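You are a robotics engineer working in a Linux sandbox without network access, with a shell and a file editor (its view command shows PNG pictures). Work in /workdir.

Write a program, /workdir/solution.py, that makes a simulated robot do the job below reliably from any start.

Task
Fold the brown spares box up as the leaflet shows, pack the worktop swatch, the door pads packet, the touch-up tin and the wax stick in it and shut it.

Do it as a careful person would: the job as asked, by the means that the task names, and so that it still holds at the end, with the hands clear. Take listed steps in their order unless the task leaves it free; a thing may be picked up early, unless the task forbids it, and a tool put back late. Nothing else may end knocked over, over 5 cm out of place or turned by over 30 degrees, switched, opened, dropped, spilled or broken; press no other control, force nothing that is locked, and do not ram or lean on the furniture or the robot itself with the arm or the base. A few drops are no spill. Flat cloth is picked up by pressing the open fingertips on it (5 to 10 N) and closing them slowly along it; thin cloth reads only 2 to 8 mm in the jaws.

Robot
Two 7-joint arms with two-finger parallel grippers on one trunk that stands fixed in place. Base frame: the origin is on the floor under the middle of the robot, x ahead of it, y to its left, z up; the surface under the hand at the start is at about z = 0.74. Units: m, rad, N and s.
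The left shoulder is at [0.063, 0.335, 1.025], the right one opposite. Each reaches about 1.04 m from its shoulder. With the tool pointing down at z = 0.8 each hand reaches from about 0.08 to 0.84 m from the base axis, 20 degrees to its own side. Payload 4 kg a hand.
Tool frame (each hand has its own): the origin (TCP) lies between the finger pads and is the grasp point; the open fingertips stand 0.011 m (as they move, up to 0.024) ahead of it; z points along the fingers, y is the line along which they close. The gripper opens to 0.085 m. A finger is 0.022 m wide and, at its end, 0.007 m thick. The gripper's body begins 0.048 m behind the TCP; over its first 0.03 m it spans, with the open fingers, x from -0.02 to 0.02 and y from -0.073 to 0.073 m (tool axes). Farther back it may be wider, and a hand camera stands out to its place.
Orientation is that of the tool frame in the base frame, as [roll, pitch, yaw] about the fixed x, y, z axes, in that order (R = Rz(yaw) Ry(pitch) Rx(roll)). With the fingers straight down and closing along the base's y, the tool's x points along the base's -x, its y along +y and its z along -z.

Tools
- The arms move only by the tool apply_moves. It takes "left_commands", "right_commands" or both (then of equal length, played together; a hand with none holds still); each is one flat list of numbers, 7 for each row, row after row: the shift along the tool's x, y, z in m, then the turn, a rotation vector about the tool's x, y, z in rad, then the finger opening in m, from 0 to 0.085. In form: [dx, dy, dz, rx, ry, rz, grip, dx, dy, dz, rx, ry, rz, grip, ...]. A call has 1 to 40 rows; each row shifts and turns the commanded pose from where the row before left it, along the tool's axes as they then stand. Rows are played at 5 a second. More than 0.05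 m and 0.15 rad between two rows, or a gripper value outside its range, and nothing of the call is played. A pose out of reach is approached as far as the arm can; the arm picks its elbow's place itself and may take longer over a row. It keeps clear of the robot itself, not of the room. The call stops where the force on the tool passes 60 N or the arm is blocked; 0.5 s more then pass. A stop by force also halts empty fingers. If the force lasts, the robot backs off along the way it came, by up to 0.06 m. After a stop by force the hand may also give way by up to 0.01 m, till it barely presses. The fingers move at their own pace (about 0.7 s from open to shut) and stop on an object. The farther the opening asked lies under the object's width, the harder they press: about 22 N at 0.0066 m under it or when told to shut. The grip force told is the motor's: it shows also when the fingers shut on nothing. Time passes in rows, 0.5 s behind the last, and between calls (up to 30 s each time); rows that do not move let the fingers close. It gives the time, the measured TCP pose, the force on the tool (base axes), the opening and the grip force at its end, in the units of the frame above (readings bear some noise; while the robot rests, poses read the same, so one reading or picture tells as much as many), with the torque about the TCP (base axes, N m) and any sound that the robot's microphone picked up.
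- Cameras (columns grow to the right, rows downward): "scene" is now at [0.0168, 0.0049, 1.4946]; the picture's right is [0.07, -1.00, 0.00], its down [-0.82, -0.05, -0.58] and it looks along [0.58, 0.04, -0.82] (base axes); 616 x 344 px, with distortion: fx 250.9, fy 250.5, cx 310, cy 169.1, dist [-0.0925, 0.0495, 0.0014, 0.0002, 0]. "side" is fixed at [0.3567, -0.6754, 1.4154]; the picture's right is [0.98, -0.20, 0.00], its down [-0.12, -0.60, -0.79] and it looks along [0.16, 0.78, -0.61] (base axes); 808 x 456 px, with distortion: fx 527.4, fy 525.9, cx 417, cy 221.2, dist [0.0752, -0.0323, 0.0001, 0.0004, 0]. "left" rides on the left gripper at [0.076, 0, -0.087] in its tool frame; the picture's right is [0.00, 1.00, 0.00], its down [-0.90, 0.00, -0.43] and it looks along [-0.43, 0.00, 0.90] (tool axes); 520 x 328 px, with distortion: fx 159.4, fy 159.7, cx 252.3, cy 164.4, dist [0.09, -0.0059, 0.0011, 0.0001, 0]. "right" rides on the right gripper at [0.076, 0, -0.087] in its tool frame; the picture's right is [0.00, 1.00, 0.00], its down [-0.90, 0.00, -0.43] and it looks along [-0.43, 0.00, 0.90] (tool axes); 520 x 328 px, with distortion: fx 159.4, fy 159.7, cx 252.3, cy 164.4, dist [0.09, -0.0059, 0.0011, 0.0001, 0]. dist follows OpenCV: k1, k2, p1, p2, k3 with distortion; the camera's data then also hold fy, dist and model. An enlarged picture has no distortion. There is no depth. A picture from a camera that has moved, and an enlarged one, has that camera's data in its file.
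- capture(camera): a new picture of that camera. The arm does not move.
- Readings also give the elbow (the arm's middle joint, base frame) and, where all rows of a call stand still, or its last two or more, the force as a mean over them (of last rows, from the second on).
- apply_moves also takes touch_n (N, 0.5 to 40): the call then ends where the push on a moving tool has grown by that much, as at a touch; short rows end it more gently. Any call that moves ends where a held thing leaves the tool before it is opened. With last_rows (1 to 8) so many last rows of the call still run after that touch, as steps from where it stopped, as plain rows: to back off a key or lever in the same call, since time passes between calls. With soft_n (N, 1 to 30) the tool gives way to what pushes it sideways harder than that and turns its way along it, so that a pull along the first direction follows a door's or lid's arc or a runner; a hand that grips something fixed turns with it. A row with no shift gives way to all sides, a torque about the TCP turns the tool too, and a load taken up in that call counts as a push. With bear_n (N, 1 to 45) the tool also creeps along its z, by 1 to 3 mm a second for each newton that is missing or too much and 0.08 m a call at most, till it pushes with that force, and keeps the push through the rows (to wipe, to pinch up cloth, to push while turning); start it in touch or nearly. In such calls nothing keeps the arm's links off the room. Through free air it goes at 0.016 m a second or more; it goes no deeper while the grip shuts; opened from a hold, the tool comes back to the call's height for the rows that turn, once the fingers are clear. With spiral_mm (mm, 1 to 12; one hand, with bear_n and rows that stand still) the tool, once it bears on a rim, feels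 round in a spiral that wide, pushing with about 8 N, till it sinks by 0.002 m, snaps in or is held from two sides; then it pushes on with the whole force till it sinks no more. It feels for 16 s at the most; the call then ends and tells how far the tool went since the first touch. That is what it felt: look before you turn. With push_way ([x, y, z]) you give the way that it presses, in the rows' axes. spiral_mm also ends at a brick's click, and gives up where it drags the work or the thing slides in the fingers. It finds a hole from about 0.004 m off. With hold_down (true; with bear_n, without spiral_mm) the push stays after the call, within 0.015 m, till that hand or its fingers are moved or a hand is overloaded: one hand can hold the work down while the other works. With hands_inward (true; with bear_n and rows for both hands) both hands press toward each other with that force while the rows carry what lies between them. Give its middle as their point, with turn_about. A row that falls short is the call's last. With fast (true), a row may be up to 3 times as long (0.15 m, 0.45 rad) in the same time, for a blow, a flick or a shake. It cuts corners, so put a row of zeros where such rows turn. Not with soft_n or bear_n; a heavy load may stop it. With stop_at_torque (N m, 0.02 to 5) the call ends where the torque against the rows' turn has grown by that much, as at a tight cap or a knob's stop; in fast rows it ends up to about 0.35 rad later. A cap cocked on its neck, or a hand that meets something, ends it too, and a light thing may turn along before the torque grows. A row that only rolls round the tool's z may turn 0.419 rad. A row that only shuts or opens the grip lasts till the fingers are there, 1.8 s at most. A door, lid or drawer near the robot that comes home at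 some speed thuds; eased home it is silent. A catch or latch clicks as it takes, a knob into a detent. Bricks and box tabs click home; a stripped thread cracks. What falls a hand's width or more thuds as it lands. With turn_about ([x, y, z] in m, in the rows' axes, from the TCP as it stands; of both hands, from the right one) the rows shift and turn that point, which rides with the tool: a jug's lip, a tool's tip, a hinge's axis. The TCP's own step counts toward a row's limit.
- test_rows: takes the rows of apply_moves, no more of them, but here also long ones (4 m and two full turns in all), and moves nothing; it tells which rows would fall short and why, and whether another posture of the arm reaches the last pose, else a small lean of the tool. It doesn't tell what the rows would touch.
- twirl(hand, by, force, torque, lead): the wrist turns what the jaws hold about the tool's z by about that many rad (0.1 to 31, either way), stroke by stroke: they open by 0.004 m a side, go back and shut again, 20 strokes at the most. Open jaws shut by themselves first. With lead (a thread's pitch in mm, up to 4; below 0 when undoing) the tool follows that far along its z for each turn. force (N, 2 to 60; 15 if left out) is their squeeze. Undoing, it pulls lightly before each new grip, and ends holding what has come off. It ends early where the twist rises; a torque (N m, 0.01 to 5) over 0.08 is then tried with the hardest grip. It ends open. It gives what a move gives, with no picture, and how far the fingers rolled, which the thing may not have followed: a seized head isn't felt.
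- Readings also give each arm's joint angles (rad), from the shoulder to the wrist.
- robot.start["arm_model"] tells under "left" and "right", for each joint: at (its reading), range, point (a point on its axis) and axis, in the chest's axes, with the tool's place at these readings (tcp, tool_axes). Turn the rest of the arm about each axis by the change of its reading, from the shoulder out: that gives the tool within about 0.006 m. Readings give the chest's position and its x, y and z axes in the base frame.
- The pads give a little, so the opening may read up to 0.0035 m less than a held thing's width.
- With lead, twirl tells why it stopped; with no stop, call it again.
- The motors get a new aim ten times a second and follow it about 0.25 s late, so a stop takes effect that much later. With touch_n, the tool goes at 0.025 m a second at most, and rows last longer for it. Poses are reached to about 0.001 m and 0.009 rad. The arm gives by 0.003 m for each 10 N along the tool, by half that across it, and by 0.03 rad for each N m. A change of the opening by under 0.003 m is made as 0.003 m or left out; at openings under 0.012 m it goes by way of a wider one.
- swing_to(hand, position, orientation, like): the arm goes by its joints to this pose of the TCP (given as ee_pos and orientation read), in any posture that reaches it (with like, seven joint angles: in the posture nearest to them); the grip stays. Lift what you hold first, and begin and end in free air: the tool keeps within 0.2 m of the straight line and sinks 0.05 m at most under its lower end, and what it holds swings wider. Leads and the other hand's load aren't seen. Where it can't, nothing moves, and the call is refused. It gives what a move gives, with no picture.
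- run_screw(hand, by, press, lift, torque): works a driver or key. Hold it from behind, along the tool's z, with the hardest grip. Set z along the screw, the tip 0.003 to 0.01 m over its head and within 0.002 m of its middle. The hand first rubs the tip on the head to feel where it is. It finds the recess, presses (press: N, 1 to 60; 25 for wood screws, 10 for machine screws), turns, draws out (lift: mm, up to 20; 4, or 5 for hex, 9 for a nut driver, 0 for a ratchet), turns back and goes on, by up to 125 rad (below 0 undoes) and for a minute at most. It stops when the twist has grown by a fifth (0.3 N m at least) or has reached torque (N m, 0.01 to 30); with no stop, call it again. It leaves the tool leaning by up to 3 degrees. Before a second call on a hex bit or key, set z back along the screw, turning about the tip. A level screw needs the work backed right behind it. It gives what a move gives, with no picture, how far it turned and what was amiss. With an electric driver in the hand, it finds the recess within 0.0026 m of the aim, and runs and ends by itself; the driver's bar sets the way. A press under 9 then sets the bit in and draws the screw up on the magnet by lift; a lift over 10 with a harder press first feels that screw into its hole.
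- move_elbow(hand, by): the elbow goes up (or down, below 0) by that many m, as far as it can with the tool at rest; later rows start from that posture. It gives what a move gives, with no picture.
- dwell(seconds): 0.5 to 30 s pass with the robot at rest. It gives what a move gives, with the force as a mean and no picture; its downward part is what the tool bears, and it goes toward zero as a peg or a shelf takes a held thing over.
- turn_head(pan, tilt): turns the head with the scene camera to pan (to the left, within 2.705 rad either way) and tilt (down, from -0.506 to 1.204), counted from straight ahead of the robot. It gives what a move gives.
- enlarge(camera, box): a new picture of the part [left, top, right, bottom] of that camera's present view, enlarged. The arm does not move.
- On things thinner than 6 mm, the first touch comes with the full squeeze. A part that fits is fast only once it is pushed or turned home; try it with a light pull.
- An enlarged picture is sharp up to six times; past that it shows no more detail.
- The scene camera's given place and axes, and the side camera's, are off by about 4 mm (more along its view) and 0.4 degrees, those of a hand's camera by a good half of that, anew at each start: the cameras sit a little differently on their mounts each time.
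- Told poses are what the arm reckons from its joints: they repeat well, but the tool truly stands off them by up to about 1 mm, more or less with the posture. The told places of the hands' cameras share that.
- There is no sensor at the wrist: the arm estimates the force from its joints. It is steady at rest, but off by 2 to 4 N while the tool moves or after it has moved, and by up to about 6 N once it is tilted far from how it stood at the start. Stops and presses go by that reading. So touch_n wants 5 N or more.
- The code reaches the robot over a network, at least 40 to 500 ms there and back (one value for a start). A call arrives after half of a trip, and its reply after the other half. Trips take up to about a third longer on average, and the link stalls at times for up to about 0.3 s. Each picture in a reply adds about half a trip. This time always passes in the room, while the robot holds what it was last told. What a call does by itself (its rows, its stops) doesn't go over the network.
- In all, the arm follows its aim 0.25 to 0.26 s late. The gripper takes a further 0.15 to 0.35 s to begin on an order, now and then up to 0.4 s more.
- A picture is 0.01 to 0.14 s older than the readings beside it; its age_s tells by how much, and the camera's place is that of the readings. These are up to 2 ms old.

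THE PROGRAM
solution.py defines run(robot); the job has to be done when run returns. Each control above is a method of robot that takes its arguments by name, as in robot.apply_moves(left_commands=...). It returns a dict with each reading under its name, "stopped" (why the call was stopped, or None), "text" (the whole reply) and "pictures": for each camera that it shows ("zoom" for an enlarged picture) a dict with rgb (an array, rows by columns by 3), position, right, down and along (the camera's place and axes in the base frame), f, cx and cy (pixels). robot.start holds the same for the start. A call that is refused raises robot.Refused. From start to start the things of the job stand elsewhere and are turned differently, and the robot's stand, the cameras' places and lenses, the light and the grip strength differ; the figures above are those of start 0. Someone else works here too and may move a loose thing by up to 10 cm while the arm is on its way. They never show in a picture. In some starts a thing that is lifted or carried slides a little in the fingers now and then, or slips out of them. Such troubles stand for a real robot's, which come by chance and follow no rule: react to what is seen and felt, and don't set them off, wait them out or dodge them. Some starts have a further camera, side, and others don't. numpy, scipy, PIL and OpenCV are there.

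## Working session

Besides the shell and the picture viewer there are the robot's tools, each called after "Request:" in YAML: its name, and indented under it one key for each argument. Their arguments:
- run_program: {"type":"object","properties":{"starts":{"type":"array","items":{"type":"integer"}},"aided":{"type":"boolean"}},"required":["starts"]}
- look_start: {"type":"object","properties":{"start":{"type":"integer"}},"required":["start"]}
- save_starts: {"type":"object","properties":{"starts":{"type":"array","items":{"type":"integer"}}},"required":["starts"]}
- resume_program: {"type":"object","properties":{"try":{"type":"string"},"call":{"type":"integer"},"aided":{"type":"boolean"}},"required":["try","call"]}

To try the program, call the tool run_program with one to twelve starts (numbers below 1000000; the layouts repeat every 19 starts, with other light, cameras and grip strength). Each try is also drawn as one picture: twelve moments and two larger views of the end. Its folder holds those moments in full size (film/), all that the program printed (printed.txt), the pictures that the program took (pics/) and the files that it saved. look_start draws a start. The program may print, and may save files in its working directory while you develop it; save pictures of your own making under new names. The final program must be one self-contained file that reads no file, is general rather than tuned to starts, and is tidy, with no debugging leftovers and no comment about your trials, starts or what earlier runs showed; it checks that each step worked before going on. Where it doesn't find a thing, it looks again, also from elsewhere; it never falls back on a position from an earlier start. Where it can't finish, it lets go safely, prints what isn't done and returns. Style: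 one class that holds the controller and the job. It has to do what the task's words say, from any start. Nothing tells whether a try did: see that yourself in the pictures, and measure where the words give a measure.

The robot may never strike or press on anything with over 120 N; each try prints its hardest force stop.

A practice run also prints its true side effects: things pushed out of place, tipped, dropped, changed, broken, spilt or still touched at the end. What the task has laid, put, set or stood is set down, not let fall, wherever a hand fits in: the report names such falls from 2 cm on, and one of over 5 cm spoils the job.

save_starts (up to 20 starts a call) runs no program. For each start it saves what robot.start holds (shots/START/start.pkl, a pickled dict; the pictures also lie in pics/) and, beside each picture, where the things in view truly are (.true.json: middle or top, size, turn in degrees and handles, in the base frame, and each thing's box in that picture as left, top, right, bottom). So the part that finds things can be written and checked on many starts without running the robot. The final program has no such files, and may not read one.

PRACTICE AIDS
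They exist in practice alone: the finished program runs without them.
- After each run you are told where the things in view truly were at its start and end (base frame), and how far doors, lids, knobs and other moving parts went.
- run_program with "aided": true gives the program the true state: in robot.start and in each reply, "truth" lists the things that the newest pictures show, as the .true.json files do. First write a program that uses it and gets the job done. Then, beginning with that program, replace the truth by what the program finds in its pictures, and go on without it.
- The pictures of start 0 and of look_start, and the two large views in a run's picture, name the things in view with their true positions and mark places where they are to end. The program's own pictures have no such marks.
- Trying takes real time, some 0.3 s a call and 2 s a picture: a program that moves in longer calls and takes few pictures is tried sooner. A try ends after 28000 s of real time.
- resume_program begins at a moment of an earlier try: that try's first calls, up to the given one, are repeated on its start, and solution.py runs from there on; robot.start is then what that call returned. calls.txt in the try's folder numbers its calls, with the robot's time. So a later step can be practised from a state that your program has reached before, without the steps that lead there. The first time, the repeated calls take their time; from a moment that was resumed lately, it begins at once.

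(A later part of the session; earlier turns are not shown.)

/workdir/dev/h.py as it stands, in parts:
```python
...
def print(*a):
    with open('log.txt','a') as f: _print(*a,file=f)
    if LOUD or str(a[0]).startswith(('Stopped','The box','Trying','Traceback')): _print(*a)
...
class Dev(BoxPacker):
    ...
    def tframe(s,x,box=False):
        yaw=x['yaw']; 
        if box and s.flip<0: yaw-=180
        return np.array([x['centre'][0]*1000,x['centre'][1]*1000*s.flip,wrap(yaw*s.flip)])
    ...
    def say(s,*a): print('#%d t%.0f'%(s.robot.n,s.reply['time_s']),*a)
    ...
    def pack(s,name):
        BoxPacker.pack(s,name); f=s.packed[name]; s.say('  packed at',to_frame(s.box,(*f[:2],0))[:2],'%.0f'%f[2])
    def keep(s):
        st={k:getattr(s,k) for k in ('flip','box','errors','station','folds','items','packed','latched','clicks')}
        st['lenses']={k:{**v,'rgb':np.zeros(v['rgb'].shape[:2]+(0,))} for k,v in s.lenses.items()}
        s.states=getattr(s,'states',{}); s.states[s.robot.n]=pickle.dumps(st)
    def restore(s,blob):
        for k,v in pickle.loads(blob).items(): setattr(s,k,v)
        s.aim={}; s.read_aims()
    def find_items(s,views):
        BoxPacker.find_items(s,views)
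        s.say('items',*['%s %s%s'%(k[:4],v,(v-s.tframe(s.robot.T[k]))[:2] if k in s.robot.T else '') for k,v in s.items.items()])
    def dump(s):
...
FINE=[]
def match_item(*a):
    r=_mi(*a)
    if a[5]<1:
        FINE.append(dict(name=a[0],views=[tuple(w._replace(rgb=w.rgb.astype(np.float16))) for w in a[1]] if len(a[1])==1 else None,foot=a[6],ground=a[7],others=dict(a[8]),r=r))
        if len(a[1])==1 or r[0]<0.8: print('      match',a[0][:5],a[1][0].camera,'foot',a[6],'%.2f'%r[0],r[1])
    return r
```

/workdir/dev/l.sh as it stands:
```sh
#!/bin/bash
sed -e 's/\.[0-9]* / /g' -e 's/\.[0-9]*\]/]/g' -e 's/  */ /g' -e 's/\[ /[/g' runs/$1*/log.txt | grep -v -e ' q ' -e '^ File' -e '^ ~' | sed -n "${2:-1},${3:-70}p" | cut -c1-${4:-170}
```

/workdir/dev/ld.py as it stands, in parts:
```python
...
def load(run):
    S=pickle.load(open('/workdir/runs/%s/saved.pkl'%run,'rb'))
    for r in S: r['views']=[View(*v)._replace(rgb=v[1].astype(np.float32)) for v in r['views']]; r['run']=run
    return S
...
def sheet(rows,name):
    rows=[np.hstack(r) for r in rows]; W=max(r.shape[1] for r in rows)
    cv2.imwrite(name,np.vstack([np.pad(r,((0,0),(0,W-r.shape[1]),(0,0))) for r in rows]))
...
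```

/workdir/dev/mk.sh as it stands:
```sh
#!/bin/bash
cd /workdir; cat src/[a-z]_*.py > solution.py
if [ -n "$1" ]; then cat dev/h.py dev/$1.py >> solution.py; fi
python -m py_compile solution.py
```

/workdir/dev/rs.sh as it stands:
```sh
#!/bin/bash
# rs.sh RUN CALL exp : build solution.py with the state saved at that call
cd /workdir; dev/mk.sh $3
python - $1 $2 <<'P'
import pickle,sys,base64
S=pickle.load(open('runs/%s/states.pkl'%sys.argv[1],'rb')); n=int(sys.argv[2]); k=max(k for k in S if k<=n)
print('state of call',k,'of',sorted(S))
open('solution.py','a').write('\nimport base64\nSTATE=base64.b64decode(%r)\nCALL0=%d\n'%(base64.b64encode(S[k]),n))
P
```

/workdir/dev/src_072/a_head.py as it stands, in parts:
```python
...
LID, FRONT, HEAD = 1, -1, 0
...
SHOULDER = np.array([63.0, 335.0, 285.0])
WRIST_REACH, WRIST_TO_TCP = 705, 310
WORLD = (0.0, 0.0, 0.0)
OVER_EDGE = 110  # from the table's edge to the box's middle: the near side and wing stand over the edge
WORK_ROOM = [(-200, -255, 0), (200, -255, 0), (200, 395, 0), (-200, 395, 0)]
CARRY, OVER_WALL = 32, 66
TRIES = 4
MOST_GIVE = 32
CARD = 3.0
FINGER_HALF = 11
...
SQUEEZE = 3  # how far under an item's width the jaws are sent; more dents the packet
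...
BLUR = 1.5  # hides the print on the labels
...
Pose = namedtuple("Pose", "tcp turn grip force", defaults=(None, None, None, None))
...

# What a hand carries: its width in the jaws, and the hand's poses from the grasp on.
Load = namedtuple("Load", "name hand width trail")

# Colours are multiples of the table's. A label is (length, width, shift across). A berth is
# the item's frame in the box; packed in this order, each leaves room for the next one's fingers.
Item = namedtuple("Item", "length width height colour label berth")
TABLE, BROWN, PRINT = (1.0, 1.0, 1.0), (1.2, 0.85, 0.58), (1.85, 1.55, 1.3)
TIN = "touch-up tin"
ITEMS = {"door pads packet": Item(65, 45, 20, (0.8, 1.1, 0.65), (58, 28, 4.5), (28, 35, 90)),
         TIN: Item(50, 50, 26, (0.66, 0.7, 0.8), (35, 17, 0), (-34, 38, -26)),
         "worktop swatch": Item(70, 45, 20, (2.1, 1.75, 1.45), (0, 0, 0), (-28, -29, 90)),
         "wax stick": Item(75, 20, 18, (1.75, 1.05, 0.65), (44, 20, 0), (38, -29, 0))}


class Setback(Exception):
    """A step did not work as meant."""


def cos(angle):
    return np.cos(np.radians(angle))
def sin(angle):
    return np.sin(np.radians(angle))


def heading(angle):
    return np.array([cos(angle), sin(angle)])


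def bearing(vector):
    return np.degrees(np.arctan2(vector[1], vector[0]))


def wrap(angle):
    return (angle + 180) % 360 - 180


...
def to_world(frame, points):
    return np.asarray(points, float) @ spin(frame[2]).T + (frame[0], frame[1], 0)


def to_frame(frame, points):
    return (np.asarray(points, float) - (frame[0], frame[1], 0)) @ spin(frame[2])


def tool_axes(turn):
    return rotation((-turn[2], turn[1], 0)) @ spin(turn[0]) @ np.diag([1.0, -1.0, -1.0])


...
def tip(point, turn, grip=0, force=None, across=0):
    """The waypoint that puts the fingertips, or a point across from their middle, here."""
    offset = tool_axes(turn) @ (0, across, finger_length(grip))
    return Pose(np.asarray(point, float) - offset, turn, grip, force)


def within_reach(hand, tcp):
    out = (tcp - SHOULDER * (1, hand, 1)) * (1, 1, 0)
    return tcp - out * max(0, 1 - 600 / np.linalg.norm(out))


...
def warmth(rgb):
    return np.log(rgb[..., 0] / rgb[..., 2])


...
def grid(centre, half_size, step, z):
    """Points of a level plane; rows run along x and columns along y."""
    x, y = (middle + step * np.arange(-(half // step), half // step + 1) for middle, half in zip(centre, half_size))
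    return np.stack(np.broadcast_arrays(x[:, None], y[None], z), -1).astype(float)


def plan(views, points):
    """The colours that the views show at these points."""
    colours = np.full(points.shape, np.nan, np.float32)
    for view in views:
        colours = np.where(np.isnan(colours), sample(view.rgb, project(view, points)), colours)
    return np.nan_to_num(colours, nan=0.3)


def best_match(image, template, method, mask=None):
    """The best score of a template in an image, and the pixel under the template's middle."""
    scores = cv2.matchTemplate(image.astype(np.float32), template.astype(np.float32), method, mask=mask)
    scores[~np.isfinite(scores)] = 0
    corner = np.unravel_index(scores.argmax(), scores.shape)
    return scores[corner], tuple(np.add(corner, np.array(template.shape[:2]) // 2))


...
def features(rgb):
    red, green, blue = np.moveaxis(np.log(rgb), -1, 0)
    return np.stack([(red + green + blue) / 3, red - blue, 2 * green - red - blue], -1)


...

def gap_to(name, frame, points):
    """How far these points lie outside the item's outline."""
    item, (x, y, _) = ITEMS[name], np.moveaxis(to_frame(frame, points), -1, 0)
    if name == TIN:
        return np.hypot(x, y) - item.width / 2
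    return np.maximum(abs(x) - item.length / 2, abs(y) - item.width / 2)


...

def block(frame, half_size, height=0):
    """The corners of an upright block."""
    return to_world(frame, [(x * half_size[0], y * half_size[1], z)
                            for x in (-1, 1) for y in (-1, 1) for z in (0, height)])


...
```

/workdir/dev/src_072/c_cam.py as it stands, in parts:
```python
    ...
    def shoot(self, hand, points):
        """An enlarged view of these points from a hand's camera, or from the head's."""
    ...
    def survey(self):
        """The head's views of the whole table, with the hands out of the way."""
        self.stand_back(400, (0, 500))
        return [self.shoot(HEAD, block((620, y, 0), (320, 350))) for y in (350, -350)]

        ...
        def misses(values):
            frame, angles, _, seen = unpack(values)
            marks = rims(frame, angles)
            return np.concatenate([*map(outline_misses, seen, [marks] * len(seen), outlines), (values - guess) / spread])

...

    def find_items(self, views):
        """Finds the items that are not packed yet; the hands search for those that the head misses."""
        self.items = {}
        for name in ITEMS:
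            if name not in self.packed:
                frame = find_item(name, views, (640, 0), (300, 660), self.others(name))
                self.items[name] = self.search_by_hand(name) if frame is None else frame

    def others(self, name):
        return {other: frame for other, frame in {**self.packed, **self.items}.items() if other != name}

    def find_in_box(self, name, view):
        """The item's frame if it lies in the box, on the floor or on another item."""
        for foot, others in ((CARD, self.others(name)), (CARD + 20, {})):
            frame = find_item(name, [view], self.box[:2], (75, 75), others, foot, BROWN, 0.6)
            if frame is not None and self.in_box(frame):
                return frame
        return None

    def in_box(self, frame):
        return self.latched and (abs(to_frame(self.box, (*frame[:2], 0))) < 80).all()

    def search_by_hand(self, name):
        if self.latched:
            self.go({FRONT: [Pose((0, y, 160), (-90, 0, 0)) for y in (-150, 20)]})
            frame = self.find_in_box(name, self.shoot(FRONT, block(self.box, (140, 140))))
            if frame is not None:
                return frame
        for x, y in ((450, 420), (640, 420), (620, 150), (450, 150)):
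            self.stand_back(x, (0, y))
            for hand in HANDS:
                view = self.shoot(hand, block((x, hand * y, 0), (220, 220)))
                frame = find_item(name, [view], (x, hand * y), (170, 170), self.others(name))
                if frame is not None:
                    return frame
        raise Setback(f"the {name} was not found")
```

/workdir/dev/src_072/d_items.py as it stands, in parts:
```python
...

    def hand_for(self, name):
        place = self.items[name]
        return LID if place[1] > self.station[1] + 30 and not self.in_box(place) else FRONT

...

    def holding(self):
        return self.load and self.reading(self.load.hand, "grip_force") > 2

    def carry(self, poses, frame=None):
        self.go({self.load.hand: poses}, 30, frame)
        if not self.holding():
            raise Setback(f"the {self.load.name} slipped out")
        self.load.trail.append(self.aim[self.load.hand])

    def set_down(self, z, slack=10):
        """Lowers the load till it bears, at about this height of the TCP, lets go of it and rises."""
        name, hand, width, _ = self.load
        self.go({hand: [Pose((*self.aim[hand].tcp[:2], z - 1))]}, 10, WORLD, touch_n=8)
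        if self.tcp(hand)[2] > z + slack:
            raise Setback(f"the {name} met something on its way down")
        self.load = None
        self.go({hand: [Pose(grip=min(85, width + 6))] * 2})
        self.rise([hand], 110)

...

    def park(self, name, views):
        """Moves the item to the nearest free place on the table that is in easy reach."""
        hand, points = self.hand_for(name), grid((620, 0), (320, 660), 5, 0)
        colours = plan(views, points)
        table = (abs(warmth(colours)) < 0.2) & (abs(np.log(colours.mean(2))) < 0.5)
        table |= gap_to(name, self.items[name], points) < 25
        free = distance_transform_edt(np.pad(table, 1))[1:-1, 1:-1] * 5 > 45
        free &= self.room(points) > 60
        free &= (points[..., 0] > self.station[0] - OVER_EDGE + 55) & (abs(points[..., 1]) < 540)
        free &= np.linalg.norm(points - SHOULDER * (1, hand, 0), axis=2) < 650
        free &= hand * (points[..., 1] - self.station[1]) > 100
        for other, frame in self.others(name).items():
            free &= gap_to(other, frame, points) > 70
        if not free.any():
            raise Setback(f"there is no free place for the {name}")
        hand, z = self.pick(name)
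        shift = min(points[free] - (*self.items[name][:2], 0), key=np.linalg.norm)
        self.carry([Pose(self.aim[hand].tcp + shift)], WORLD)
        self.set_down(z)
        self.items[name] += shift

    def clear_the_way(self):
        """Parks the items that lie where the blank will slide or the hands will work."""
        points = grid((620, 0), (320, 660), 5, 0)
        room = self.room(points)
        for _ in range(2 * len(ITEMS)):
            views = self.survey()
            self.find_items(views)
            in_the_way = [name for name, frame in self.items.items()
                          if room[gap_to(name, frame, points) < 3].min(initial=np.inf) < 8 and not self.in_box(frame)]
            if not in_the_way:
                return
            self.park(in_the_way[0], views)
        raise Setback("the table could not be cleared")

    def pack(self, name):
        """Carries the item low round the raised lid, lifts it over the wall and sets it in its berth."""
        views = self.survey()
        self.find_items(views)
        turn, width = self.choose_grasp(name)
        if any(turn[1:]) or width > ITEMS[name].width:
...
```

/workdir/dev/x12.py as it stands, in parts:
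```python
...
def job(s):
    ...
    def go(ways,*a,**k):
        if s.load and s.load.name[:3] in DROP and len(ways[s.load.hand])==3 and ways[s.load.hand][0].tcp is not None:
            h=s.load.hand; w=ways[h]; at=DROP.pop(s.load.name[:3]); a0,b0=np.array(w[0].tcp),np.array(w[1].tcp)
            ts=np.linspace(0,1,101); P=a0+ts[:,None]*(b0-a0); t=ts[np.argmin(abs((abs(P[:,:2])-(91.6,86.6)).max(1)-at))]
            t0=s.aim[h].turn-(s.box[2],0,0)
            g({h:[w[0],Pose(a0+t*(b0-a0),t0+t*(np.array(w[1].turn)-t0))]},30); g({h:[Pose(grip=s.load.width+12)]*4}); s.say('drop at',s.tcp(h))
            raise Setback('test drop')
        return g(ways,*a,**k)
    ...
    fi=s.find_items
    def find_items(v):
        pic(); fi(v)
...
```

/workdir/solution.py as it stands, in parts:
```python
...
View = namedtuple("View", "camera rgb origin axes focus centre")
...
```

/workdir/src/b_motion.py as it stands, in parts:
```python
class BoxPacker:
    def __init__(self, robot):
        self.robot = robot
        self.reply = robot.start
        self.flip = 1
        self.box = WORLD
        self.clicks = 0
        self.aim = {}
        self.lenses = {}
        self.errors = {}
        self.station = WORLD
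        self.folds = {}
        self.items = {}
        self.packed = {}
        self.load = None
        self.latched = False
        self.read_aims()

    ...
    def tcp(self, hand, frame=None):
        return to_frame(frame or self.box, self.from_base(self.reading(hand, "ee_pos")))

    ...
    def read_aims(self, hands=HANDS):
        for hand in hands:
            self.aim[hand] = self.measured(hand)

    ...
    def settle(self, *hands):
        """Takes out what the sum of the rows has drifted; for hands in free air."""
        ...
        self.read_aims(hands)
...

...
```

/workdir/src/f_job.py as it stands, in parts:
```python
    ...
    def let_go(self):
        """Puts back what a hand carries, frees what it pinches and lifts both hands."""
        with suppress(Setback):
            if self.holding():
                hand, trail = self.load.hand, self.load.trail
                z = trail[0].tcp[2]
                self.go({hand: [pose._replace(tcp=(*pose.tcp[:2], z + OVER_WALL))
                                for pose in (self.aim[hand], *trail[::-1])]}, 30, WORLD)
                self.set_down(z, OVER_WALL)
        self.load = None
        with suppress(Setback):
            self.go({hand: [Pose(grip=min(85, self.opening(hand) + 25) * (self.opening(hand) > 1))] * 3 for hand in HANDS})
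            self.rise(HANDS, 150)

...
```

View /workdir/dev/v.png

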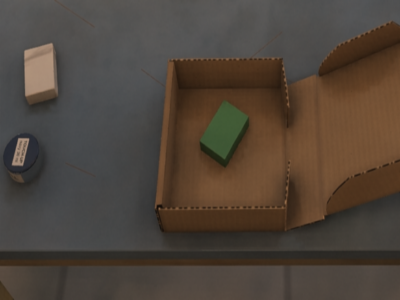

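```bash
cd /workdir; cp -r src dev/src_078
python - <<'P'
import glob
def edit(pat, pairs):
    p=glob.glob('src/'+pat)[0]; s=open(p).read()
    for a,b in pairs:
        if isinstance(a,tuple):
            i=s.index(a[0]); j=s.index(a[1],i) if a[1] else len(s); s=s[:i]+b+s[j:]
        else:
            assert s.count(a)==1,(a,s.count(a)); s=s.replace(a,b)
    open(p,'w').write(s)
edit('a_*',[
("TRIES = 4\n","TRIES = 5\n"),
("CARRY, OVER_WALL = 32, 66\n","CARRY, OVER_WALL = 32, 66\nTIPPED = 30  # an item that stands higher than this does not lie flat\n"),
(("# What a hand carries","class Setback"),'''# What a hand carries: its width in the jaws, and the hand's poses from the grasp on.
Load = namedtuple("Load", "name hand width trail")

# How to take an item: the hand's turn, the width taken, the opening before, and the room lacking.
Grasp = namedtuple("Grasp", "turn width opening crowding")

# Colours are multiples of the table's. A label is (length, width, shift across). A berth is
# the item's frame in the box; packed in this order, each leaves room for the next one's fingers.
Item = namedtuple("Item", "name length width height colour label berth round frame", defaults=(False, None))
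TABLE, BROWN, PRINT = (1.0, 1.0, 1.0), (1.2, 0.85, 0.58), (1.85, 1.55, 1.3)
NO_LABEL = (0, 0, 0)
ITEMS = {item.name: item for item in (
    Item("door pads packet", 65, 45, 20, (0.8, 1.1, 0.65), (58, 28, 4.5), (28, 35, 90)),
    Item("touch-up tin", 50, 50, 26, (0.66, 0.7, 0.8), (35, 17, 0), (-34, 38, -26), round=True),
    Item("worktop swatch", 70, 45, 20, (2.1, 1.75, 1.45), NO_LABEL, (-28, -29, 90)),
    Item("wax stick", 75, 20, 18, (1.75, 1.05, 0.65), (44, 20, 0), (38, -29, 0)))}


'''),
(("def gap_to(","def block("),'''def postures(item):
    """The ways in which an item may lie after a fall: as before, turned over, on its edge, on its end."""
    plain = item._replace(label=NO_LABEL)
    on_edge = plain._replace(width=item.height, height=item.width, round=False)
    return list(dict.fromkeys((item, plain, on_edge, on_edge._replace(length=item.width, height=item.length))))


def gap_to(item, points):
    """How far these points lie outside the item's outline."""
    x, y, _ = np.moveaxis(to_frame(item.frame, points), -1, 0)
    if item.round:
        return np.hypot(x, y) - item.width / 2
    return np.maximum(abs(x) - item.length / 2, abs(y) - item.width / 2)


def likeness(item, yaw, slant, step, ground):
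    """How an item looks on a plan at its top's height, where its foot is seen shifted by slant,
    and the mask of it with a little ground round it. The tin's side, half labelled, is left out."""
    points = grid((0, 0), (60, 60), step, 0)
    colours, mask = np.ones(points.shape) * ground, np.zeros(points.shape[:2], np.float32)
    for depth in np.linspace(1, 0, 8):
        layer = item._replace(frame=(*depth * slant, yaw))
        outside, (x, y, _) = gap_to(layer, points), np.moveaxis(to_frame(layer.frame, points), -1, 0)
        off_label = np.maximum(abs(x) - item.label[0] / 2, abs(y - item.label[2]) - item.label[1] / 2)
        for distance, colour in ((outside, item.colour), (off_label, PRINT))[:1 + any(item.label)]:
            share = np.clip(0.5 - distance / step, 0, 1)[..., None]
            colours += share * (np.multiply(colour, 0.6 if depth else 1) - colours)
        mask[outside < 7] = 1
    if item.round:
        mask[(outside > -1) & (points[..., :2] @ slant > 0)] = 0
    return cv2.GaussianBlur(features(colours), (0, 0), np.hypot(0.7, BLUR / step)), mask


def match_item(item, views, centre, half_size, yaws, step, foot, ground, others):
    """The likeness, from 0 to 1, and the frame of the item's best match round this centre."""
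    top, eye = foot + item.height, views[0].origin
    points = grid(centre, np.add(half_size, 60), step, top)
    colours = plan(views, points)
    for other in others:
        colours[gap_to(other, points) < 3] = ground
    seen = cv2.GaussianBlur(features(colours), (0, 0), BLUR / step)
    slant = (eye[:2] - centre[:2]) * (top - foot) / (eye[2] - foot)
    best = (-np.inf, None)
    for yaw in yaws:
        template, mask = likeness(item, yaw, slant, step, ground)
        score, pixel = best_match(seen, template, cv2.TM_CCOEFF_NORMED, mask)
        if score > best[0]:
            best = score, np.array([*points[pixel][:2], yaw])
    return best


def sighting(item, views, centre, half_size, others, foot=0, ground=TABLE):
    """The likeness of the item's best match round this centre, and the item as it lies there."""
    ends = np.array([[0], [180]] if item.label[2] else [[0]])
    yaws = (ends + np.arange(0, 180, 15)).ravel()
    _, frame = match_item(item, views, np.asarray(centre), half_size, yaws, 3, foot, ground, others)
    yaws = (ends + frame[2] + np.arange(-10, 11, 2)).ravel()
    score, frame = match_item(item, views, frame, (10, 10), yaws, 0.8, foot, ground, others)
    return score, item._replace(frame=frame)


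def likeliest(sightings, least=0.73):
    """The item of the best of these sightings, or None where none is good enough."""
    return max([(least, None), *sightings], key=lambda seen: seen[0])[1]


''')])
edit('b_*',[("        self.items = {}\n","        self.items = dict(ITEMS)\n")])
edit('c_*',[(("    def find_items(",None),'''    def find_items(self, views):
        """Finds the items that are not packed yet; the hands search for those that the head misses."""
        for name, item in self.items.items():
            seen = likeliest([sighting(item, views, (640, 0), (300, 660), self.others(name))])
            self.items[name] = seen or self.search_by_hand(name)

    def others(self, name):
        return [item for item in {**self.packed, **self.items}.values() if item.name != name and item.frame is not None]

    def in_box(self, frame):
        return self.latched and (abs(to_frame(self.box, (*frame[:2], 0))) < 80).all()

    def sightings_in_box(self, item, view):
        """Where the item may lie in the box, on the floor or on another item."""
        sightings = (sighting(item, [view], self.box[:2], (75, 75), self.others(item.name), foot, BROWN)
                     for foot in (CARD, CARD + 20))
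        return [(score, seen) for score, seen in sightings if self.in_box(seen.frame)]

    def search_by_hand(self, name):
        """Looks for the item, lying any way up: where it was last, at the box, then all over the table."""
        spots = [frame[:2] for frame in (self.items[name].frame, self.box) if frame is not None]
        for x, y in (*spots, *product((500, 720), (420, 150, -150, -420))):
            hand = self.hand_for((x, y))
            aside = self.aim[hand]
            self.go({hand: [Pose(within_reach(hand, np.array([x - 76, y, 220])))]}, frame=WORLD)
            view, sightings = self.shoot(hand, block((x, y, 0), (190, 190))), []
            self.go({hand: [aside]}, frame=WORLD)
            for item in postures(ITEMS[name]):
                sightings.append(sighting(item, [view], (x, y), (140, 140), self.others(name)))
                if self.latched and np.hypot(x - self.box[0], y - self.box[1]) < 150:
                    sightings += self.sightings_in_box(item, view)
            if seen := likeliest(sightings, 0.65):
                return seen
        raise Setback(f"the {name} was not found")
''')])
edit('d_*',[(("    def hand_for(","    def holding("),'''    def hand_for(self, place):
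        return LID if place[1] > self.station[1] + 30 and not self.in_box(place) else FRONT

    def crowding(self, item, azimuth, opening):
        """By how much other items lack room for the fingers, and the box's walls for the knuckles."""
        fingers, knuckles = (block((*item.frame[:2], azimuth), (FINGER_HALF, opening / 2 + out)) for out in (12, 31))
        gaps = [gap_to(other, fingers).min() for other in self.others(item.name)]
        x, y, _ = to_frame(self.box, knuckles).T
        if self.in_box(item.frame):
            gaps.append(np.minimum(90 - abs(x), 78 - abs(y)).min())
        elif self.latched:
            gaps.append(np.maximum(abs(x) - 93, abs(y - 110) - 198).min())
        return sum(max(0, 3 - gap) for gap in gaps)

    def choose_grasp(self, item):
        """Upright and across the item's width if it can be; a tipped item is taken by its ends."""
        place, grasps = item.frame[:2], []
        shoulder = SHOULDER * (1, self.hand_for(place), 1)
        outward = bearing(place - shoulder[:2])
        ways = (90, 270) if item.height > TIPPED else range(0, 360, 30 if item.round else 90)
        for across, spare, lean in product(ways, (26, 10), (0, 10, 20, 30, 38)):
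            swivel, width = wrap(item.frame[2] + across - outward), item.length if across % 180 else item.width
            turn, opening = (outward + swivel, *-lean * heading(outward + swivel)), min(85, width + spare)
            wrist = (*place, 90) - WRIST_TO_TCP * tool_axes(turn)[:, 2]
            if abs(swivel) <= 95 and np.linalg.norm(wrist - shoulder) < WRIST_REACH:
                crowding = self.crowding(item, turn[0], opening)
                cost = lean + 25 * (width > item.width) + 4 * crowding + abs(swivel) / 20 - spare / 4
                grasps.append((cost, Grasp(turn, width, opening, crowding)))
        if not grasps:
            raise Setback(f"the {item.name} is out of reach")
        return min(grasps)[1]

    def pick(self, name):
        """Takes the item, after a look from just above it, and lifts it clear of the others."""
        hand, inside = self.hand_for(self.items[name].frame), self.in_box(self.items[name].frame)
        foot, ground = (CARD, BROWN) if inside else (0, TABLE)
        for attempt in range(TRIES):
            item = self.items[name]
            place, (turn, width, opening, _) = item.frame[:2], self.choose_grasp(item)
            z = foot + max(4, item.height - 32) + FINGER_HALF * sin(np.hypot(*turn[1:]))
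            grasp = tip((*place, z), turn, width)._replace(grip=opening)
            hover = grasp._replace(tcp=grasp.tcp + (0, 0, 65))
            if attempt and np.linalg.norm(hover.tcp - self.aim[hand].tcp) < 12:
                break
            if not attempt:
                self.go({hand: [hover._replace(tcp=within_reach(hand, hover.tcp + (0, 0, 130)))]}, frame=WORLD)
            self.go({hand: [hover]}, frame=WORLD)
            self.settle(hand)
            view = self.shoot(hand, block(item.frame, (140, 140)))
            seen = likeliest([sighting(item, [view], place, (110, 110), self.others(name), foot, ground)], 0.65)
            if not seen:
                raise Setback(f"the {name} is not where it was")
            if item.round:
                seen.frame[2] = item.frame[2]
            self.items[name] = seen
        self.go({hand: [hover, grasp._replace(tcp=grasp.tcp + (0, 0, 55 if inside else 35))]}, 20, WORLD)
        if self.go({hand: [grasp]}, 10, WORLD, touch_n=10):
            raise Setback(f"the fingers met something beside the {name}")
        self.go({hand: [Pose(grip=width + 4), Pose(grip=width - SQUEEZE)]})
        self.load = Load(name, hand, width, [self.aim[hand]])
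        if not self.holding() or self.opening(hand) > width + 3:
            self.load = None
            raise Setback(f"the grasp missed the {name}")
        self.carry([Pose(grasp.tcp + (0, 0, OVER_WALL if inside else CARRY))], WORLD)
        return hand, grasp.tcp[2] - foot

'''),
(("    def park(",None),'''    def park(self, name, views):
        """Moves the item to the nearest free place on the table that is in easy reach.
        A tipped one is set down aslant, so that it lies flat again."""
        hand, points = self.hand_for(self.items[name].frame), grid((620, 0), (320, 660), 5, 0)
        colours = plan(views, points)
        table = (abs(warmth(colours)) < 0.2) & (abs(np.log(colours.mean(2))) < 0.5)
        table |= gap_to(self.items[name], points) < 25
        free = distance_transform_edt(np.pad(table, 1))[1:-1, 1:-1] * 5 > 45
        free &= self.room(points) > 60
        free &= (points[..., 0] > self.station[0] - OVER_EDGE + 55) & (abs(points[..., 1]) < 540)
        free &= np.linalg.norm(points - SHOULDER * (1, hand, 0), axis=2) < 650
        free &= hand * (points[..., 1] - self.station[1]) > 100
        for other in self.others(name):
            free &= gap_to(other, points) > 70
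        if not free.any():
            raise Setback(f"there is no free place for the {name}")
        hand, z = self.pick(name)
        item, azimuth = self.items[name], self.aim[hand].turn[0]
        shift = min(points[free] - (*item.frame[:2], 0), key=np.linalg.norm)
        self.carry([Pose(self.aim[hand].tcp + shift)], WORLD)
        if item.height > TIPPED:
            self.carry([Pose(turn=(azimuth, *-45 * heading(azimuth)))], WORLD)
            item, z = ITEMS[name]._replace(frame=item.frame), 0.75 * z
        self.set_down(z, 14)
        self.items[name] = item._replace(frame=item.frame + shift)

    def clear_the_way(self):
        """Parks the items that lie where the blank will slide or the hands will work."""
        points = grid((620, 0), (320, 660), 5, 0)
        room = self.room(points)
        for _ in range(2 * len(ITEMS)):
            views = self.survey()
            self.find_items(views)
            in_the_way = [name for name, item in self.items.items()
                          if room[gap_to(item, points) < 3].min(initial=np.inf) < 8 and not self.in_box(item.frame)]
            if not in_the_way:
                return
            self.park(in_the_way[0], views)
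        raise Setback("the table could not be cleared")

    def pack(self, name):
        """Gets the item to lie flat where an upright hand can take it by its width, then stows it.
        One that has slipped into the box and cannot be taken so is left where it lies."""
        for _ in range(TRIES):
            views = self.survey()
            self.find_items(views)
            item = self.items[name]
            grasp = self.choose_grasp(item)
            handy = not any(grasp.turn[1:]) and grasp.width == item.width
            if item.height < TIPPED and self.in_box(item.frame) and (grasp.crowding or not handy):
                self.packed[name] = self.items.pop(name)
                return
            if handy:
                self.stow(name)
                return
            self.park(name, views)

    def stow(self, name):
        """Carries the item low round the raised lid, lifts it over the wall and sets it in its berth."""
        hand, z = self.pick(name)
        item, (x, y, _) = self.items[name], self.tcp(hand)
        lane = [(max(x, 165), y), (165, 170), (140, 60)] if y > 130 else [(x * 0.3, -150)] if y < -150 else []
        for point in lane:
            self.carry([Pose((*point, z + CARRY), (0, 0, 0))])
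        *berth, azimuth = item.berth
        turn = (hand * azimuth if azimuth == 90 else azimuth, 0, 0)
        self.carry([Pose((*self.tcp(hand)[:2], z + OVER_WALL)), Pose((*berth, z + OVER_WALL), turn),
                    Pose((*berth, z + 42))])
        self.settle(hand)
        goal = to_world(self.box, (*berth, 0))
        view = self.shoot(hand, block(goal, (60, 60), 70))
        held = likeliest([sighting(item, [view], goal[:2], (20, 20), [], 42, BROWN)], 0.5)
        along = np.array([*heading(self.aim[hand].turn[0]), 0])
        slid = (held.frame - goal) @ along if held else 0
        if abs(slid) > 3:
            self.carry([Pose(self.aim[hand].tcp - along * (slid - np.copysign(2.5, slid)))], WORLD)
        self.set_down(z + CARD, 28)
        self.items[name] = item._replace(frame=goal)
        seen = likeliest(self.sightings_in_box(item, self.shoot(hand, block(self.box, (120, 120)))), 0.6)
        if not seen:
            raise Setback(f"the {name} was not seen in the box")
        self.packed[name] = seen
        del self.items[name]
'''),
("def set_down(self, z, slack=10):","def set_down(self, z, slack):"),
])
edit('f_*',[('''                self.set_down(z, OVER_WALL)
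        self.load = None
''','''                self.set_down(z, OVER_WALL)
        if self.load:
            name, hand = self.load[:2]
            self.items[name], self.load = self.items[name]._replace(frame=self.tcp(hand, WORLD) * (1, 1, 0)), None
''')])
s=open('dev/h.py').read()
s=s.replace("""        BoxPacker.pack(s,name); f=s.packed[name]; s.say(""","""        BoxPacker.pack(s,name); f=s.packed[name].frame; s.say(""")
s=s.replace("""st['lenses']=""","""st['items'],st['packed']=({k:tuple(v) for k,v in d.items()} for d in (s.items,s.packed))
        st['lenses']=""")
s=s.replace("""        s.aim={}; s.read_aims()""","""        s.items,s.packed=({k:Item(*v) if isinstance(v,tuple) else ITEMS[k]._replace(frame=v) for k,v in d.items()} for d in (s.items,s.packed))
        s.aim={}; s.read_aims()""")
s=s.replace("""'%s %s%s'%(k[:4],v,(v-s.tframe(s.robot.T[k]))[:2]""","""'%s h%d%s %s%s'%(k[:4],v.height,'L'*any(v.label),v.frame,(v.frame-s.tframe(s.robot.T[k]))[:2]""")
i=s.index('        FINE.append'); s=s[:i]+"""        if len(a[1])==1 and (not FINE or FINE[-1]['id']!=a[1][0].rgb.sum()): FINE.append(dict(id=a[1][0].rgb.sum(),item=tuple(a[0]),view=tuple(a[1][0]._replace(rgb=a[1][0].rgb.astype(np.float16))),foot=a[6],others=[tuple(o) for o in a[8]],r=r))
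        if len(a[1])==1 and r[0]>.5 or len(a[1])>1 and r[0]<0.8: print('      match',a[0].name[:4],'h%d%s'%(a[0].height,'L'*any(a[0].label)),a[1][0].camera[0],'f%d'%a[6],'s%d'%(100*r[0]),r[1])
    return r
"""
open('dev/h.py','w').write(s)
P
grep -h "match" runs/075*/log.txt runs/072*/log.txt | awk '{k=$2" "$(NF>0?0:0); for(i=1;i<=NF;i++) if($i=="foot"){f=$(i+1); s=$(i+2); c=$(i-1)}; key=$2" "(c=="scene"?"scene":"hand")" "f; if(!(key in lo)||s<lo[key])lo[key]=s; if(s>hi[key])hi[key]=s; n[key]++} END{for(k in lo)print k,lo[k],hi[k],n[k]}' | sort
sed -i 's/^DROP=.*/DROP={"doo":25,"tou":-12,"wor":-15,"wax":-8}/' dev/x12.py; dev/rs.sh 075_start1916 289 x12
```

```text
door hand 0 0.85 0.89 14
door hand 3.0 0.84 0.86 9
door hand 42 0.72 0.77 9
touch hand 0 0.85 0.94 13
touch hand 3.0 0.79 0.87 9
touch hand 42 0.76 0.85 9
wax hand 0 0.84 0.87 15
wax hand 3.0 0.84 0.87 9
wax hand 42 0.61 0.72 9
workt hand 0 0.84 0.93 11
workt hand 3.0 0.84 0.88 9
workt hand 42 0.69 0.75 9
state of call 289 of [24, 34, 52, 77, 101, 113, 125, 137, 149, 201, 225, 249, 272, 289, 319, 347, 375, 405, 428]
```

Request:
resume_program:
  try: "runs/075_start1916"
  call: 289
  aided: true

```text
start 1916: the program ran to its end; ended at 1059 s after 265 calls; force stops 0; side effects: none; picture: runs/079_start1916/film.png
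truly, at the start (base frame, m): brown spares box middle [0.543, 0.092, 0.741], turned -159.0 degrees; worktop swatch middle [0.57, 0.36, 0.75], turned 15.0 degrees; brown spares box inside top [0.543, 0.09, 0.743], turned -159.0 degrees; door pads packet middle [0.644, -0.406, 0.75], turned 126.0 degrees; touch-up tin middle [0.453, 0.357, 0.753], turned 178.0 degrees; wax stick middle [0.585, 0.482, 0.749], turned -127.0 degrees; brown spares box right side middle [0.431, 0.049, 0.741], turned to 0.0 degrees (shut 90.0, open 0.0); brown spares box right back ear middle [0.472, -0.056, 0.741], turned to 0.0 degrees (shut 90.0, open 0.0); brown spares box right front ear middle [0.391, 0.154, 0.741], turned to -0.0 degrees (shut 90.0, open 0.0); brown spares box right lid wing middle [0.522, -0.159, 0.741], turned to 0.0 degrees (shut 90.0, open 0.0); brown spares box inner wall middle [0.48, 0.256, 0.741], turned to -0.0 degrees (shut 90.0, open 0.0); brown spares box back wall middle [0.583, -0.015, 0.741], turned to -0.0 degrees (shut 90.0, open 0.0); brown spares box wall top middle [0.491, 0.227, 0.741], turned to -0.0 degrees (shut 90.0, open 0.0); brown spares box left front ear middle [0.613, 0.239, 0.741], turned to -0.0 degrees (shut 90.0, open 0.0); brown spares box front wall middle [0.502, 0.198, 0.741], turned to -0.0 degrees (shut 90.0, open 0.0); brown spares box lid middle [0.622, -0.117, 0.741], turned to 0.0 degrees (shut 90.0, open 0.0)
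truly, at the end (base frame, m): brown spares box middle [0.462, 0.062, 0.741], turned -180.0 degrees; worktop swatch middle [0.57, 0.36, 0.75], turned 15.0 degrees; brown spares box inside top [0.462, 0.06, 0.743], turned -180.0 degrees; door pads packet middle [0.49, 0.024, 0.753], turned -90.0 degrees; touch-up tin middle [0.447, 0.126, 0.768], turned -180.0 degrees; wax stick middle [0.585, 0.482, 0.749], turned -127.0 degrees; brown spares box lid flap middle [0.464, -0.22, 0.868], turned to 51.3 degrees (shut 90.0, open 0.0); brown spares box right lid wing middle [0.379, -0.139, 0.826], turned to 96.9 degrees (shut 90.0, open 0.0); brown spares box lid middle [0.464, -0.146, 0.806], turned to 2.2 degrees (shut 90.0, open 0.0); brown spares box wall top middle [0.462, 0.145, 0.797], turned to 83.0 degrees (shut 90.0, open 0.0); brown spares box left lid wing middle [0.548, -0.138, 0.826], turned to 98.0 degrees (shut 90.0, open 0.0); brown spares box front wall middle [0.462, 0.148, 0.769], turned to 89.5 degrees (shut 90.0, open 0.0); brown spares box right front ear middle [0.399, 0.144, 0.77], turned to 89.9 degrees (shut 90.0, open 0.0); brown spares box inner wall middle [0.462, 0.141, 0.77], turned to 96.2 degrees (shut 90.0, open 0.0); brown spares box left front ear middle [0.525, 0.145, 0.77], turned to 89.9 degrees (shut 90.0, open 0.0); brown spares box right side middle [0.37, 0.061, 0.769], turned to 88.7 degrees (shut 90.0, open 0.0)
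truly, parts that move: brown spares box right side turns from 90 (shut) to 0 (open) degrees: 0 at the start, 0 to 88.7 on the way, 88.7 at the end; brown spares box right back ear turns from 90 (shut) to 0 (open) degrees: 0 at the start, 0 to 82.2 on the way, 82.2 at the end; brown spares box right front ear turns from 90 (shut) to 0 (open) degrees: -0 at the start, -0 to 89.9 on the way, 89.9 at the end; brown spares box right lid wing turns from 90 (shut) to 0 (open) degrees: 0 at the start, 0 to 96.9 on the way, 96.9 at the end; brown spares box inner wall turns from 90 (shut) to 0 (open) degrees: -0 at the start, -0 to 96.2 on the way, 96.2 at the end; brown spares box back wall turns from 90 (shut) to 0 (open) degrees: -0 at the start, -0 to 26.9 on the way, 26.8 at the end; brown spares box wall top turns from 90 (shut) to 0 (open) degrees: -0 at the start, -0 to 83 on the way, 83 at the end; brown spares box left front ear turns from 90 (shut) to 0 (open) degrees: -0 at the start, -0 to 89.9 on the way, 89.9 at the end
Trying to pack the door pads packet: test drop.
Trying to pack the touch-up tin: test drop.
Trying to pack the touch-up tin: the touch-up tin was not found.
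Trying to pack the touch-up tin: the touch-up tin was not found.
Trying to pack the touch-up tin: the touch-up tin was not found.
Trying to pack the touch-up tin: the touch-up tin was not found.
Traceback Traceback (most recent call last):
  File "solution.py", line 1346, in guarded
    try: f(s)
         ~^^^
  File "solution.py", line 1400, in job
    steps(s,'pack the door','pack the wax'); s.survey(); pic()
    ~~~~~^^^^^^^^^^^^^^^^^^^^^^^^^^^^^^^^^^
  File "solution.py", line 1351, in steps
    for x in L[i:j+1]: s.see_through(x)
                       ~~~~~~~~~~~~~^^^
  File "solution.py", line 1326, in see_through
    s.say('==',step.what); BoxPacker.see_through(s,step)
                           ~~~~~~~~~~~~~~~~~~~~~^^^^^^^^
  File "solution.py", line 1234, in see_through
    raise Setback(f"{TRIES} tries to {step.what} failed")
<run_path>.Setback: 5 tries to pack the touch-up tin failed
```

```bash
cd /workdir; dev/l.sh 079 1 42 130; python - <<'P'
import cv2,pickle,numpy as np
im=cv2.imread('runs/079_start1916/sheet.png'); 
F=pickle.load(open('runs/079_start1916/fine.pkl','rb'))
T=[f for f in F if f['item'][0].startswith('touch')]
ims=[im[300:600,400:800]]+[cv2.resize(np.clip(f['view'][1].astype(np.float32)*90,0,255).astype(np.uint8)[...,::-1],(400,300)) for f in T[1:3]]
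cv2.imwrite('dev/v.png',np.hstack(ims)); print(len(T),[f['view'][1].shape for f in T[:3]])
P
```

```text
#289 t576 == pack the door pads packet
#295 t581 items door h20L [644 407 234 ][0 1] touc h26L [451 -356 2 ][-1 0] work h20 [568 -358 165 ][-1 1] wax h18L [583 -481 126 
 match door h20L r f0 s87 [643 406 234 ]
#308 t608 drop at [116 53 90]
Trying to pack the door pads packet: test drop.
#317 t616 box [462 -60 -0] err [0 0 -0] 
 match door h20L s f0 s52 [450 -349 202 ]
 match door h20 r f0 s80 [636 19 13 ]
 match door h45 r f0 s51 [628 26 15 ]
 match door h65 r f0 s54 [642 19 92 ]
#326 t630 items door h20 [636 19 13 ][-1 1] touc h26L [451 -356 2 ][-1 0] work h20 [568 -358 165 ][-1 1] wax h18L [583 -481 126 ][
 match door h20 r f0 s90 [636 18 15 ]
 match door h20 r f42 s69 [490 -26 88 ]
 match door h20 r f3 s83 [490 -25 90 ]
 match door h20 r f23 s73 [490 -19 88 ]
#342 t661 packed at [28 35] 90
#348 t666 box [461 -61 -0] err [-0 -0 -0] 
#348 t666 == pack the touch-up tin
#354 t672 items touc h26L [451 -356 2 ][-1 0] work h20 [568 -358 165 ][-1 1] wax h18L [583 -481 126 ][-1 1 ]
 match touc h26L l f0 s92 [451 -356 2 ]
#365 t693 drop at [-15 -74 90]
Trying to pack the touch-up tin: test drop.
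#374 t701 box [462 -60 -0] err [0 1 -0] 
 match touc h26L s f0 s48 [898 -590 67 ]
 match touc h26L l f0 s56 [364 -54 90 ]
 match touc h26L l f3 s56 [449 -125 -2 ]
 match touc h26L l f23 s56 [447 -126 0 ]
 match touc h26 l f0 s52 [310 -142 54 ]
 match touc h26L l f0 s57 [361 -116 84 ]
 match touc h26L l f3 s55 [447 -129 2 ]
 match touc h26L l f23 s50 [447 -123 2 ]
 match touc h26 l f0 s55 [319 -84 54 ]
 match touc h50 r f0 s55 [532 415 98 ]
 match touc h50 r f0 s53 [467 253 -6 ]
 match touc h26L l f3 s53 [444 -123 0 ]
 match touc h26L l f23 s51 [449 -126 0 ]
 match touc h26 l f0 s61 [533 -228 54 ]
 match touc h50 l f0 s51 [508 -447 105 ]
 match touc h26L l f0 s51 [769 -466 90 ]
Trying to pack the touch-up tin: the touch-up tin was not found.
#419 t791 box [462 -60 -0] err [0 1 -0] 
 match touc h26L s f0 s49 [610 -189 161 ]
41 [(327, 520, 3), (327, 520, 3), (327, 520, 3)]
```

View /workdir/dev/v.png

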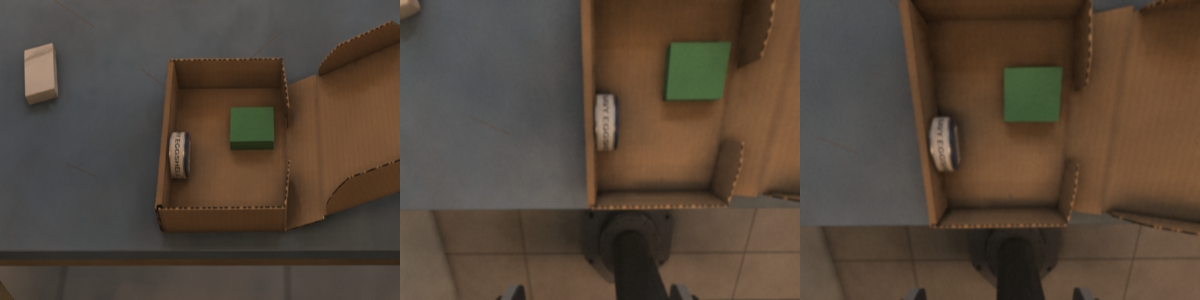

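```bash
cd /workdir; python - <<'P'
import glob
def edit(pat, pairs):
    p=glob.glob('src/'+pat)[0]; s=open(p).read()
    for a,b in pairs:
        assert s.count(a)==1,(a,s.count(a)); s=s.replace(a,b)
    open(p,'w').write(s)
edit('a_*',[('''    """The ways in which an item may lie after a fall: as before, turned over, on its edge, on its end."""
''','''    """The ways in which an item may lie after a fall: as before, turned over, on its edge or on
    its end. On its edge the tin may have its side's label on top."""
'''),('''    return list(dict.fromkeys((item, plain, on_edge, on_edge._replace(length=item.width, height=item.length))))
''','''    if item.round:
        return item, plain, on_edge, on_edge._replace(label=(item.length, 0.8 * item.height, 0))
    return item, plain, on_edge, on_edge._replace(length=item.width, height=item.length)
''')])
edit('c_*',[("x - 76, y, 220","x - 40, y, 220"),("likeliest(sightings, 0.65)","likeliest(sightings, 0.68)")])
P
dev/mk.sh; cat > dev/t11.py <<'E'
import sys,pickle,numpy as np
sys.path.insert(0,'/workdir')
from solution import *
np.set_printoptions(precision=0,suppress=True)
F=pickle.load(open(sys.argv[1],'rb'))
T=[f for f in F if f['item'][0].startswith(sys.argv[2])]
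for f in T[int(sys.argv[3]):int(sys.argv[4])]:
    v=View(*f['view']); v=v._replace(rgb=v.rgb.astype(np.float32)); O=[Item(*o) for o in f['others']]
    for it in postures(ITEMS[f['item'][0]]):
        print(it.height,it.label,*['%.2f %s'%(lambda r:(r[0],r[1].frame))(sighting(it,[v],(462,-60),(75,75),O,foot,BROWN)) for foot in (3,23)])
E
python dev/t11.py runs/079_start1916/fine.pkl touch 1 3
```

```text
26 (35, 17, 0) 0.57 [ 450. -125.   -2.] 0.57 [ 448. -126.    0.]
26 (0, 0, 0) 0.35 [ 452. -118.   54.] 0.35 [ 450. -118.   54.]
50 (0, 0, 0) 0.39 [490. -47.   0.] 0.25 [ 547. -107.   90.]
50 (50, 20.8, 0) 0.48 [491. -46.   0.] 0.48 [431.  25. 142.]
26 (35, 17, 0) 0.56 [ 447. -129.    2.] 0.51 [ 448. -124.    2.]
26 (0, 0, 0) 0.31 [ 447. -126.   56.] 0.30 [ 448. -119.   60.]
50 (0, 0, 0) 0.41 [ 449. -125.  175.] 0.41 [ 451. -120.  175.]
50 (50, 20.8, 0) 0.65 [ 448. -125.    0.] 0.57 [ 450. -120.    0.]
```

```bash
cd /workdir; python - <<'P'
import glob
def edit(pat, pairs):
    p=glob.glob('src/'+pat)[0]; s=open(p).read()
    for a,b in pairs:
        assert s.count(a)==1,(a,s.count(a)); s=s.replace(a,b)
    open(p,'w').write(s)
edit('a_*',[('''    and the mask of it with a little ground round it. The tin's side, half labelled, is left out."""''','''    and the mask of it with a little ground round it. The tin's side, half labelled, is left out,
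    and so are the sides of a tipped item."""'''),
('''    colours, mask = np.ones(points.shape) * ground, np.zeros(points.shape[:2], np.float32)
    for depth in np.linspace(1, 0, 8):''','''    colours, mask = np.ones(points.shape) * ground, np.zeros(points.shape[:2], np.float32)
    for depth in np.linspace(1, 0, 8) if item.height < TIPPED else [0]:'''),
('''    if item.round:
        mask[(outside > -1) & (points[..., :2] @ slant > 0)] = 0
''','''    if item.round:
        mask[(outside > -1) & (points[..., :2] @ slant > 0)] = 0
''')])
P
dev/mk.sh; python dev/t11.py runs/079_start1916/fine.pkl touch 1 3;  python dev/t11.py runs/079_start1916/fine.pkl door 3 4
```

```text
26 (35, 17, 0) 0.57 [ 450. -125.   -2.] 0.57 [ 448. -126.    0.]
26 (0, 0, 0) 0.35 [ 452. -118.   54.] 0.35 [ 450. -118.   54.]
50 (0, 0, 0) 0.40 [ 448. -124.   -2.] 0.43 [538. -20.  90.]
50 (50, 20.8, 0) 0.73 [ 446. -125.    0.] 0.61 [ 449. -125.    4.]
26 (35, 17, 0) 0.56 [ 447. -129.    2.] 0.51 [ 448. -124.    2.]
26 (0, 0, 0) 0.31 [ 447. -126.   56.] 0.30 [ 448. -119.   60.]
50 (0, 0, 0) 0.29 [ 450. -117.  173.] 0.31 [ 451. -115.  175.]
50 (50, 20.8, 0) 0.73 [ 447. -124.    0.] 0.64 [ 449. -118.    0.]
20 (58, 28, 4.5) 0.39 [490. -79. 185.] 0.37 [490. -41.  92.]
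20 (0, 0, 0) 0.63 [490. -32.   0.] 0.59 [489. -41.  92.]
45 (0, 0, 0) 0.50 [476. -39.  90.] 0.60 [482. -16.  90.]
65 (0, 0, 0) 0.58 [491.   6.  -2.] 0.58 [487.  -1.  92.]
```

```bash
cd /workdir; python - <<'P'
import glob
p=glob.glob('src/a_*')[0]; s=open(p).read()
a='''is left out,
    and so are the sides of a tipped item."""'''
assert a in s
s=s.replace(a,'''is left out;
    of a tipped item only the top is drawn."""'''); open(p,'w').write(s)
P
sed -i 's/^DROP=.*/DROP={"doo":28,"tou":-12,"wor":-15,"wax":-8}/' dev/x12.py; dev/rs.sh 075_start1916 289 x12
```

```text
state of call 289 of [24, 34, 52, 77, 101, 113, 125, 137, 149, 201, 225, 249, 272, 289, 319, 347, 375, 405, 428]
```

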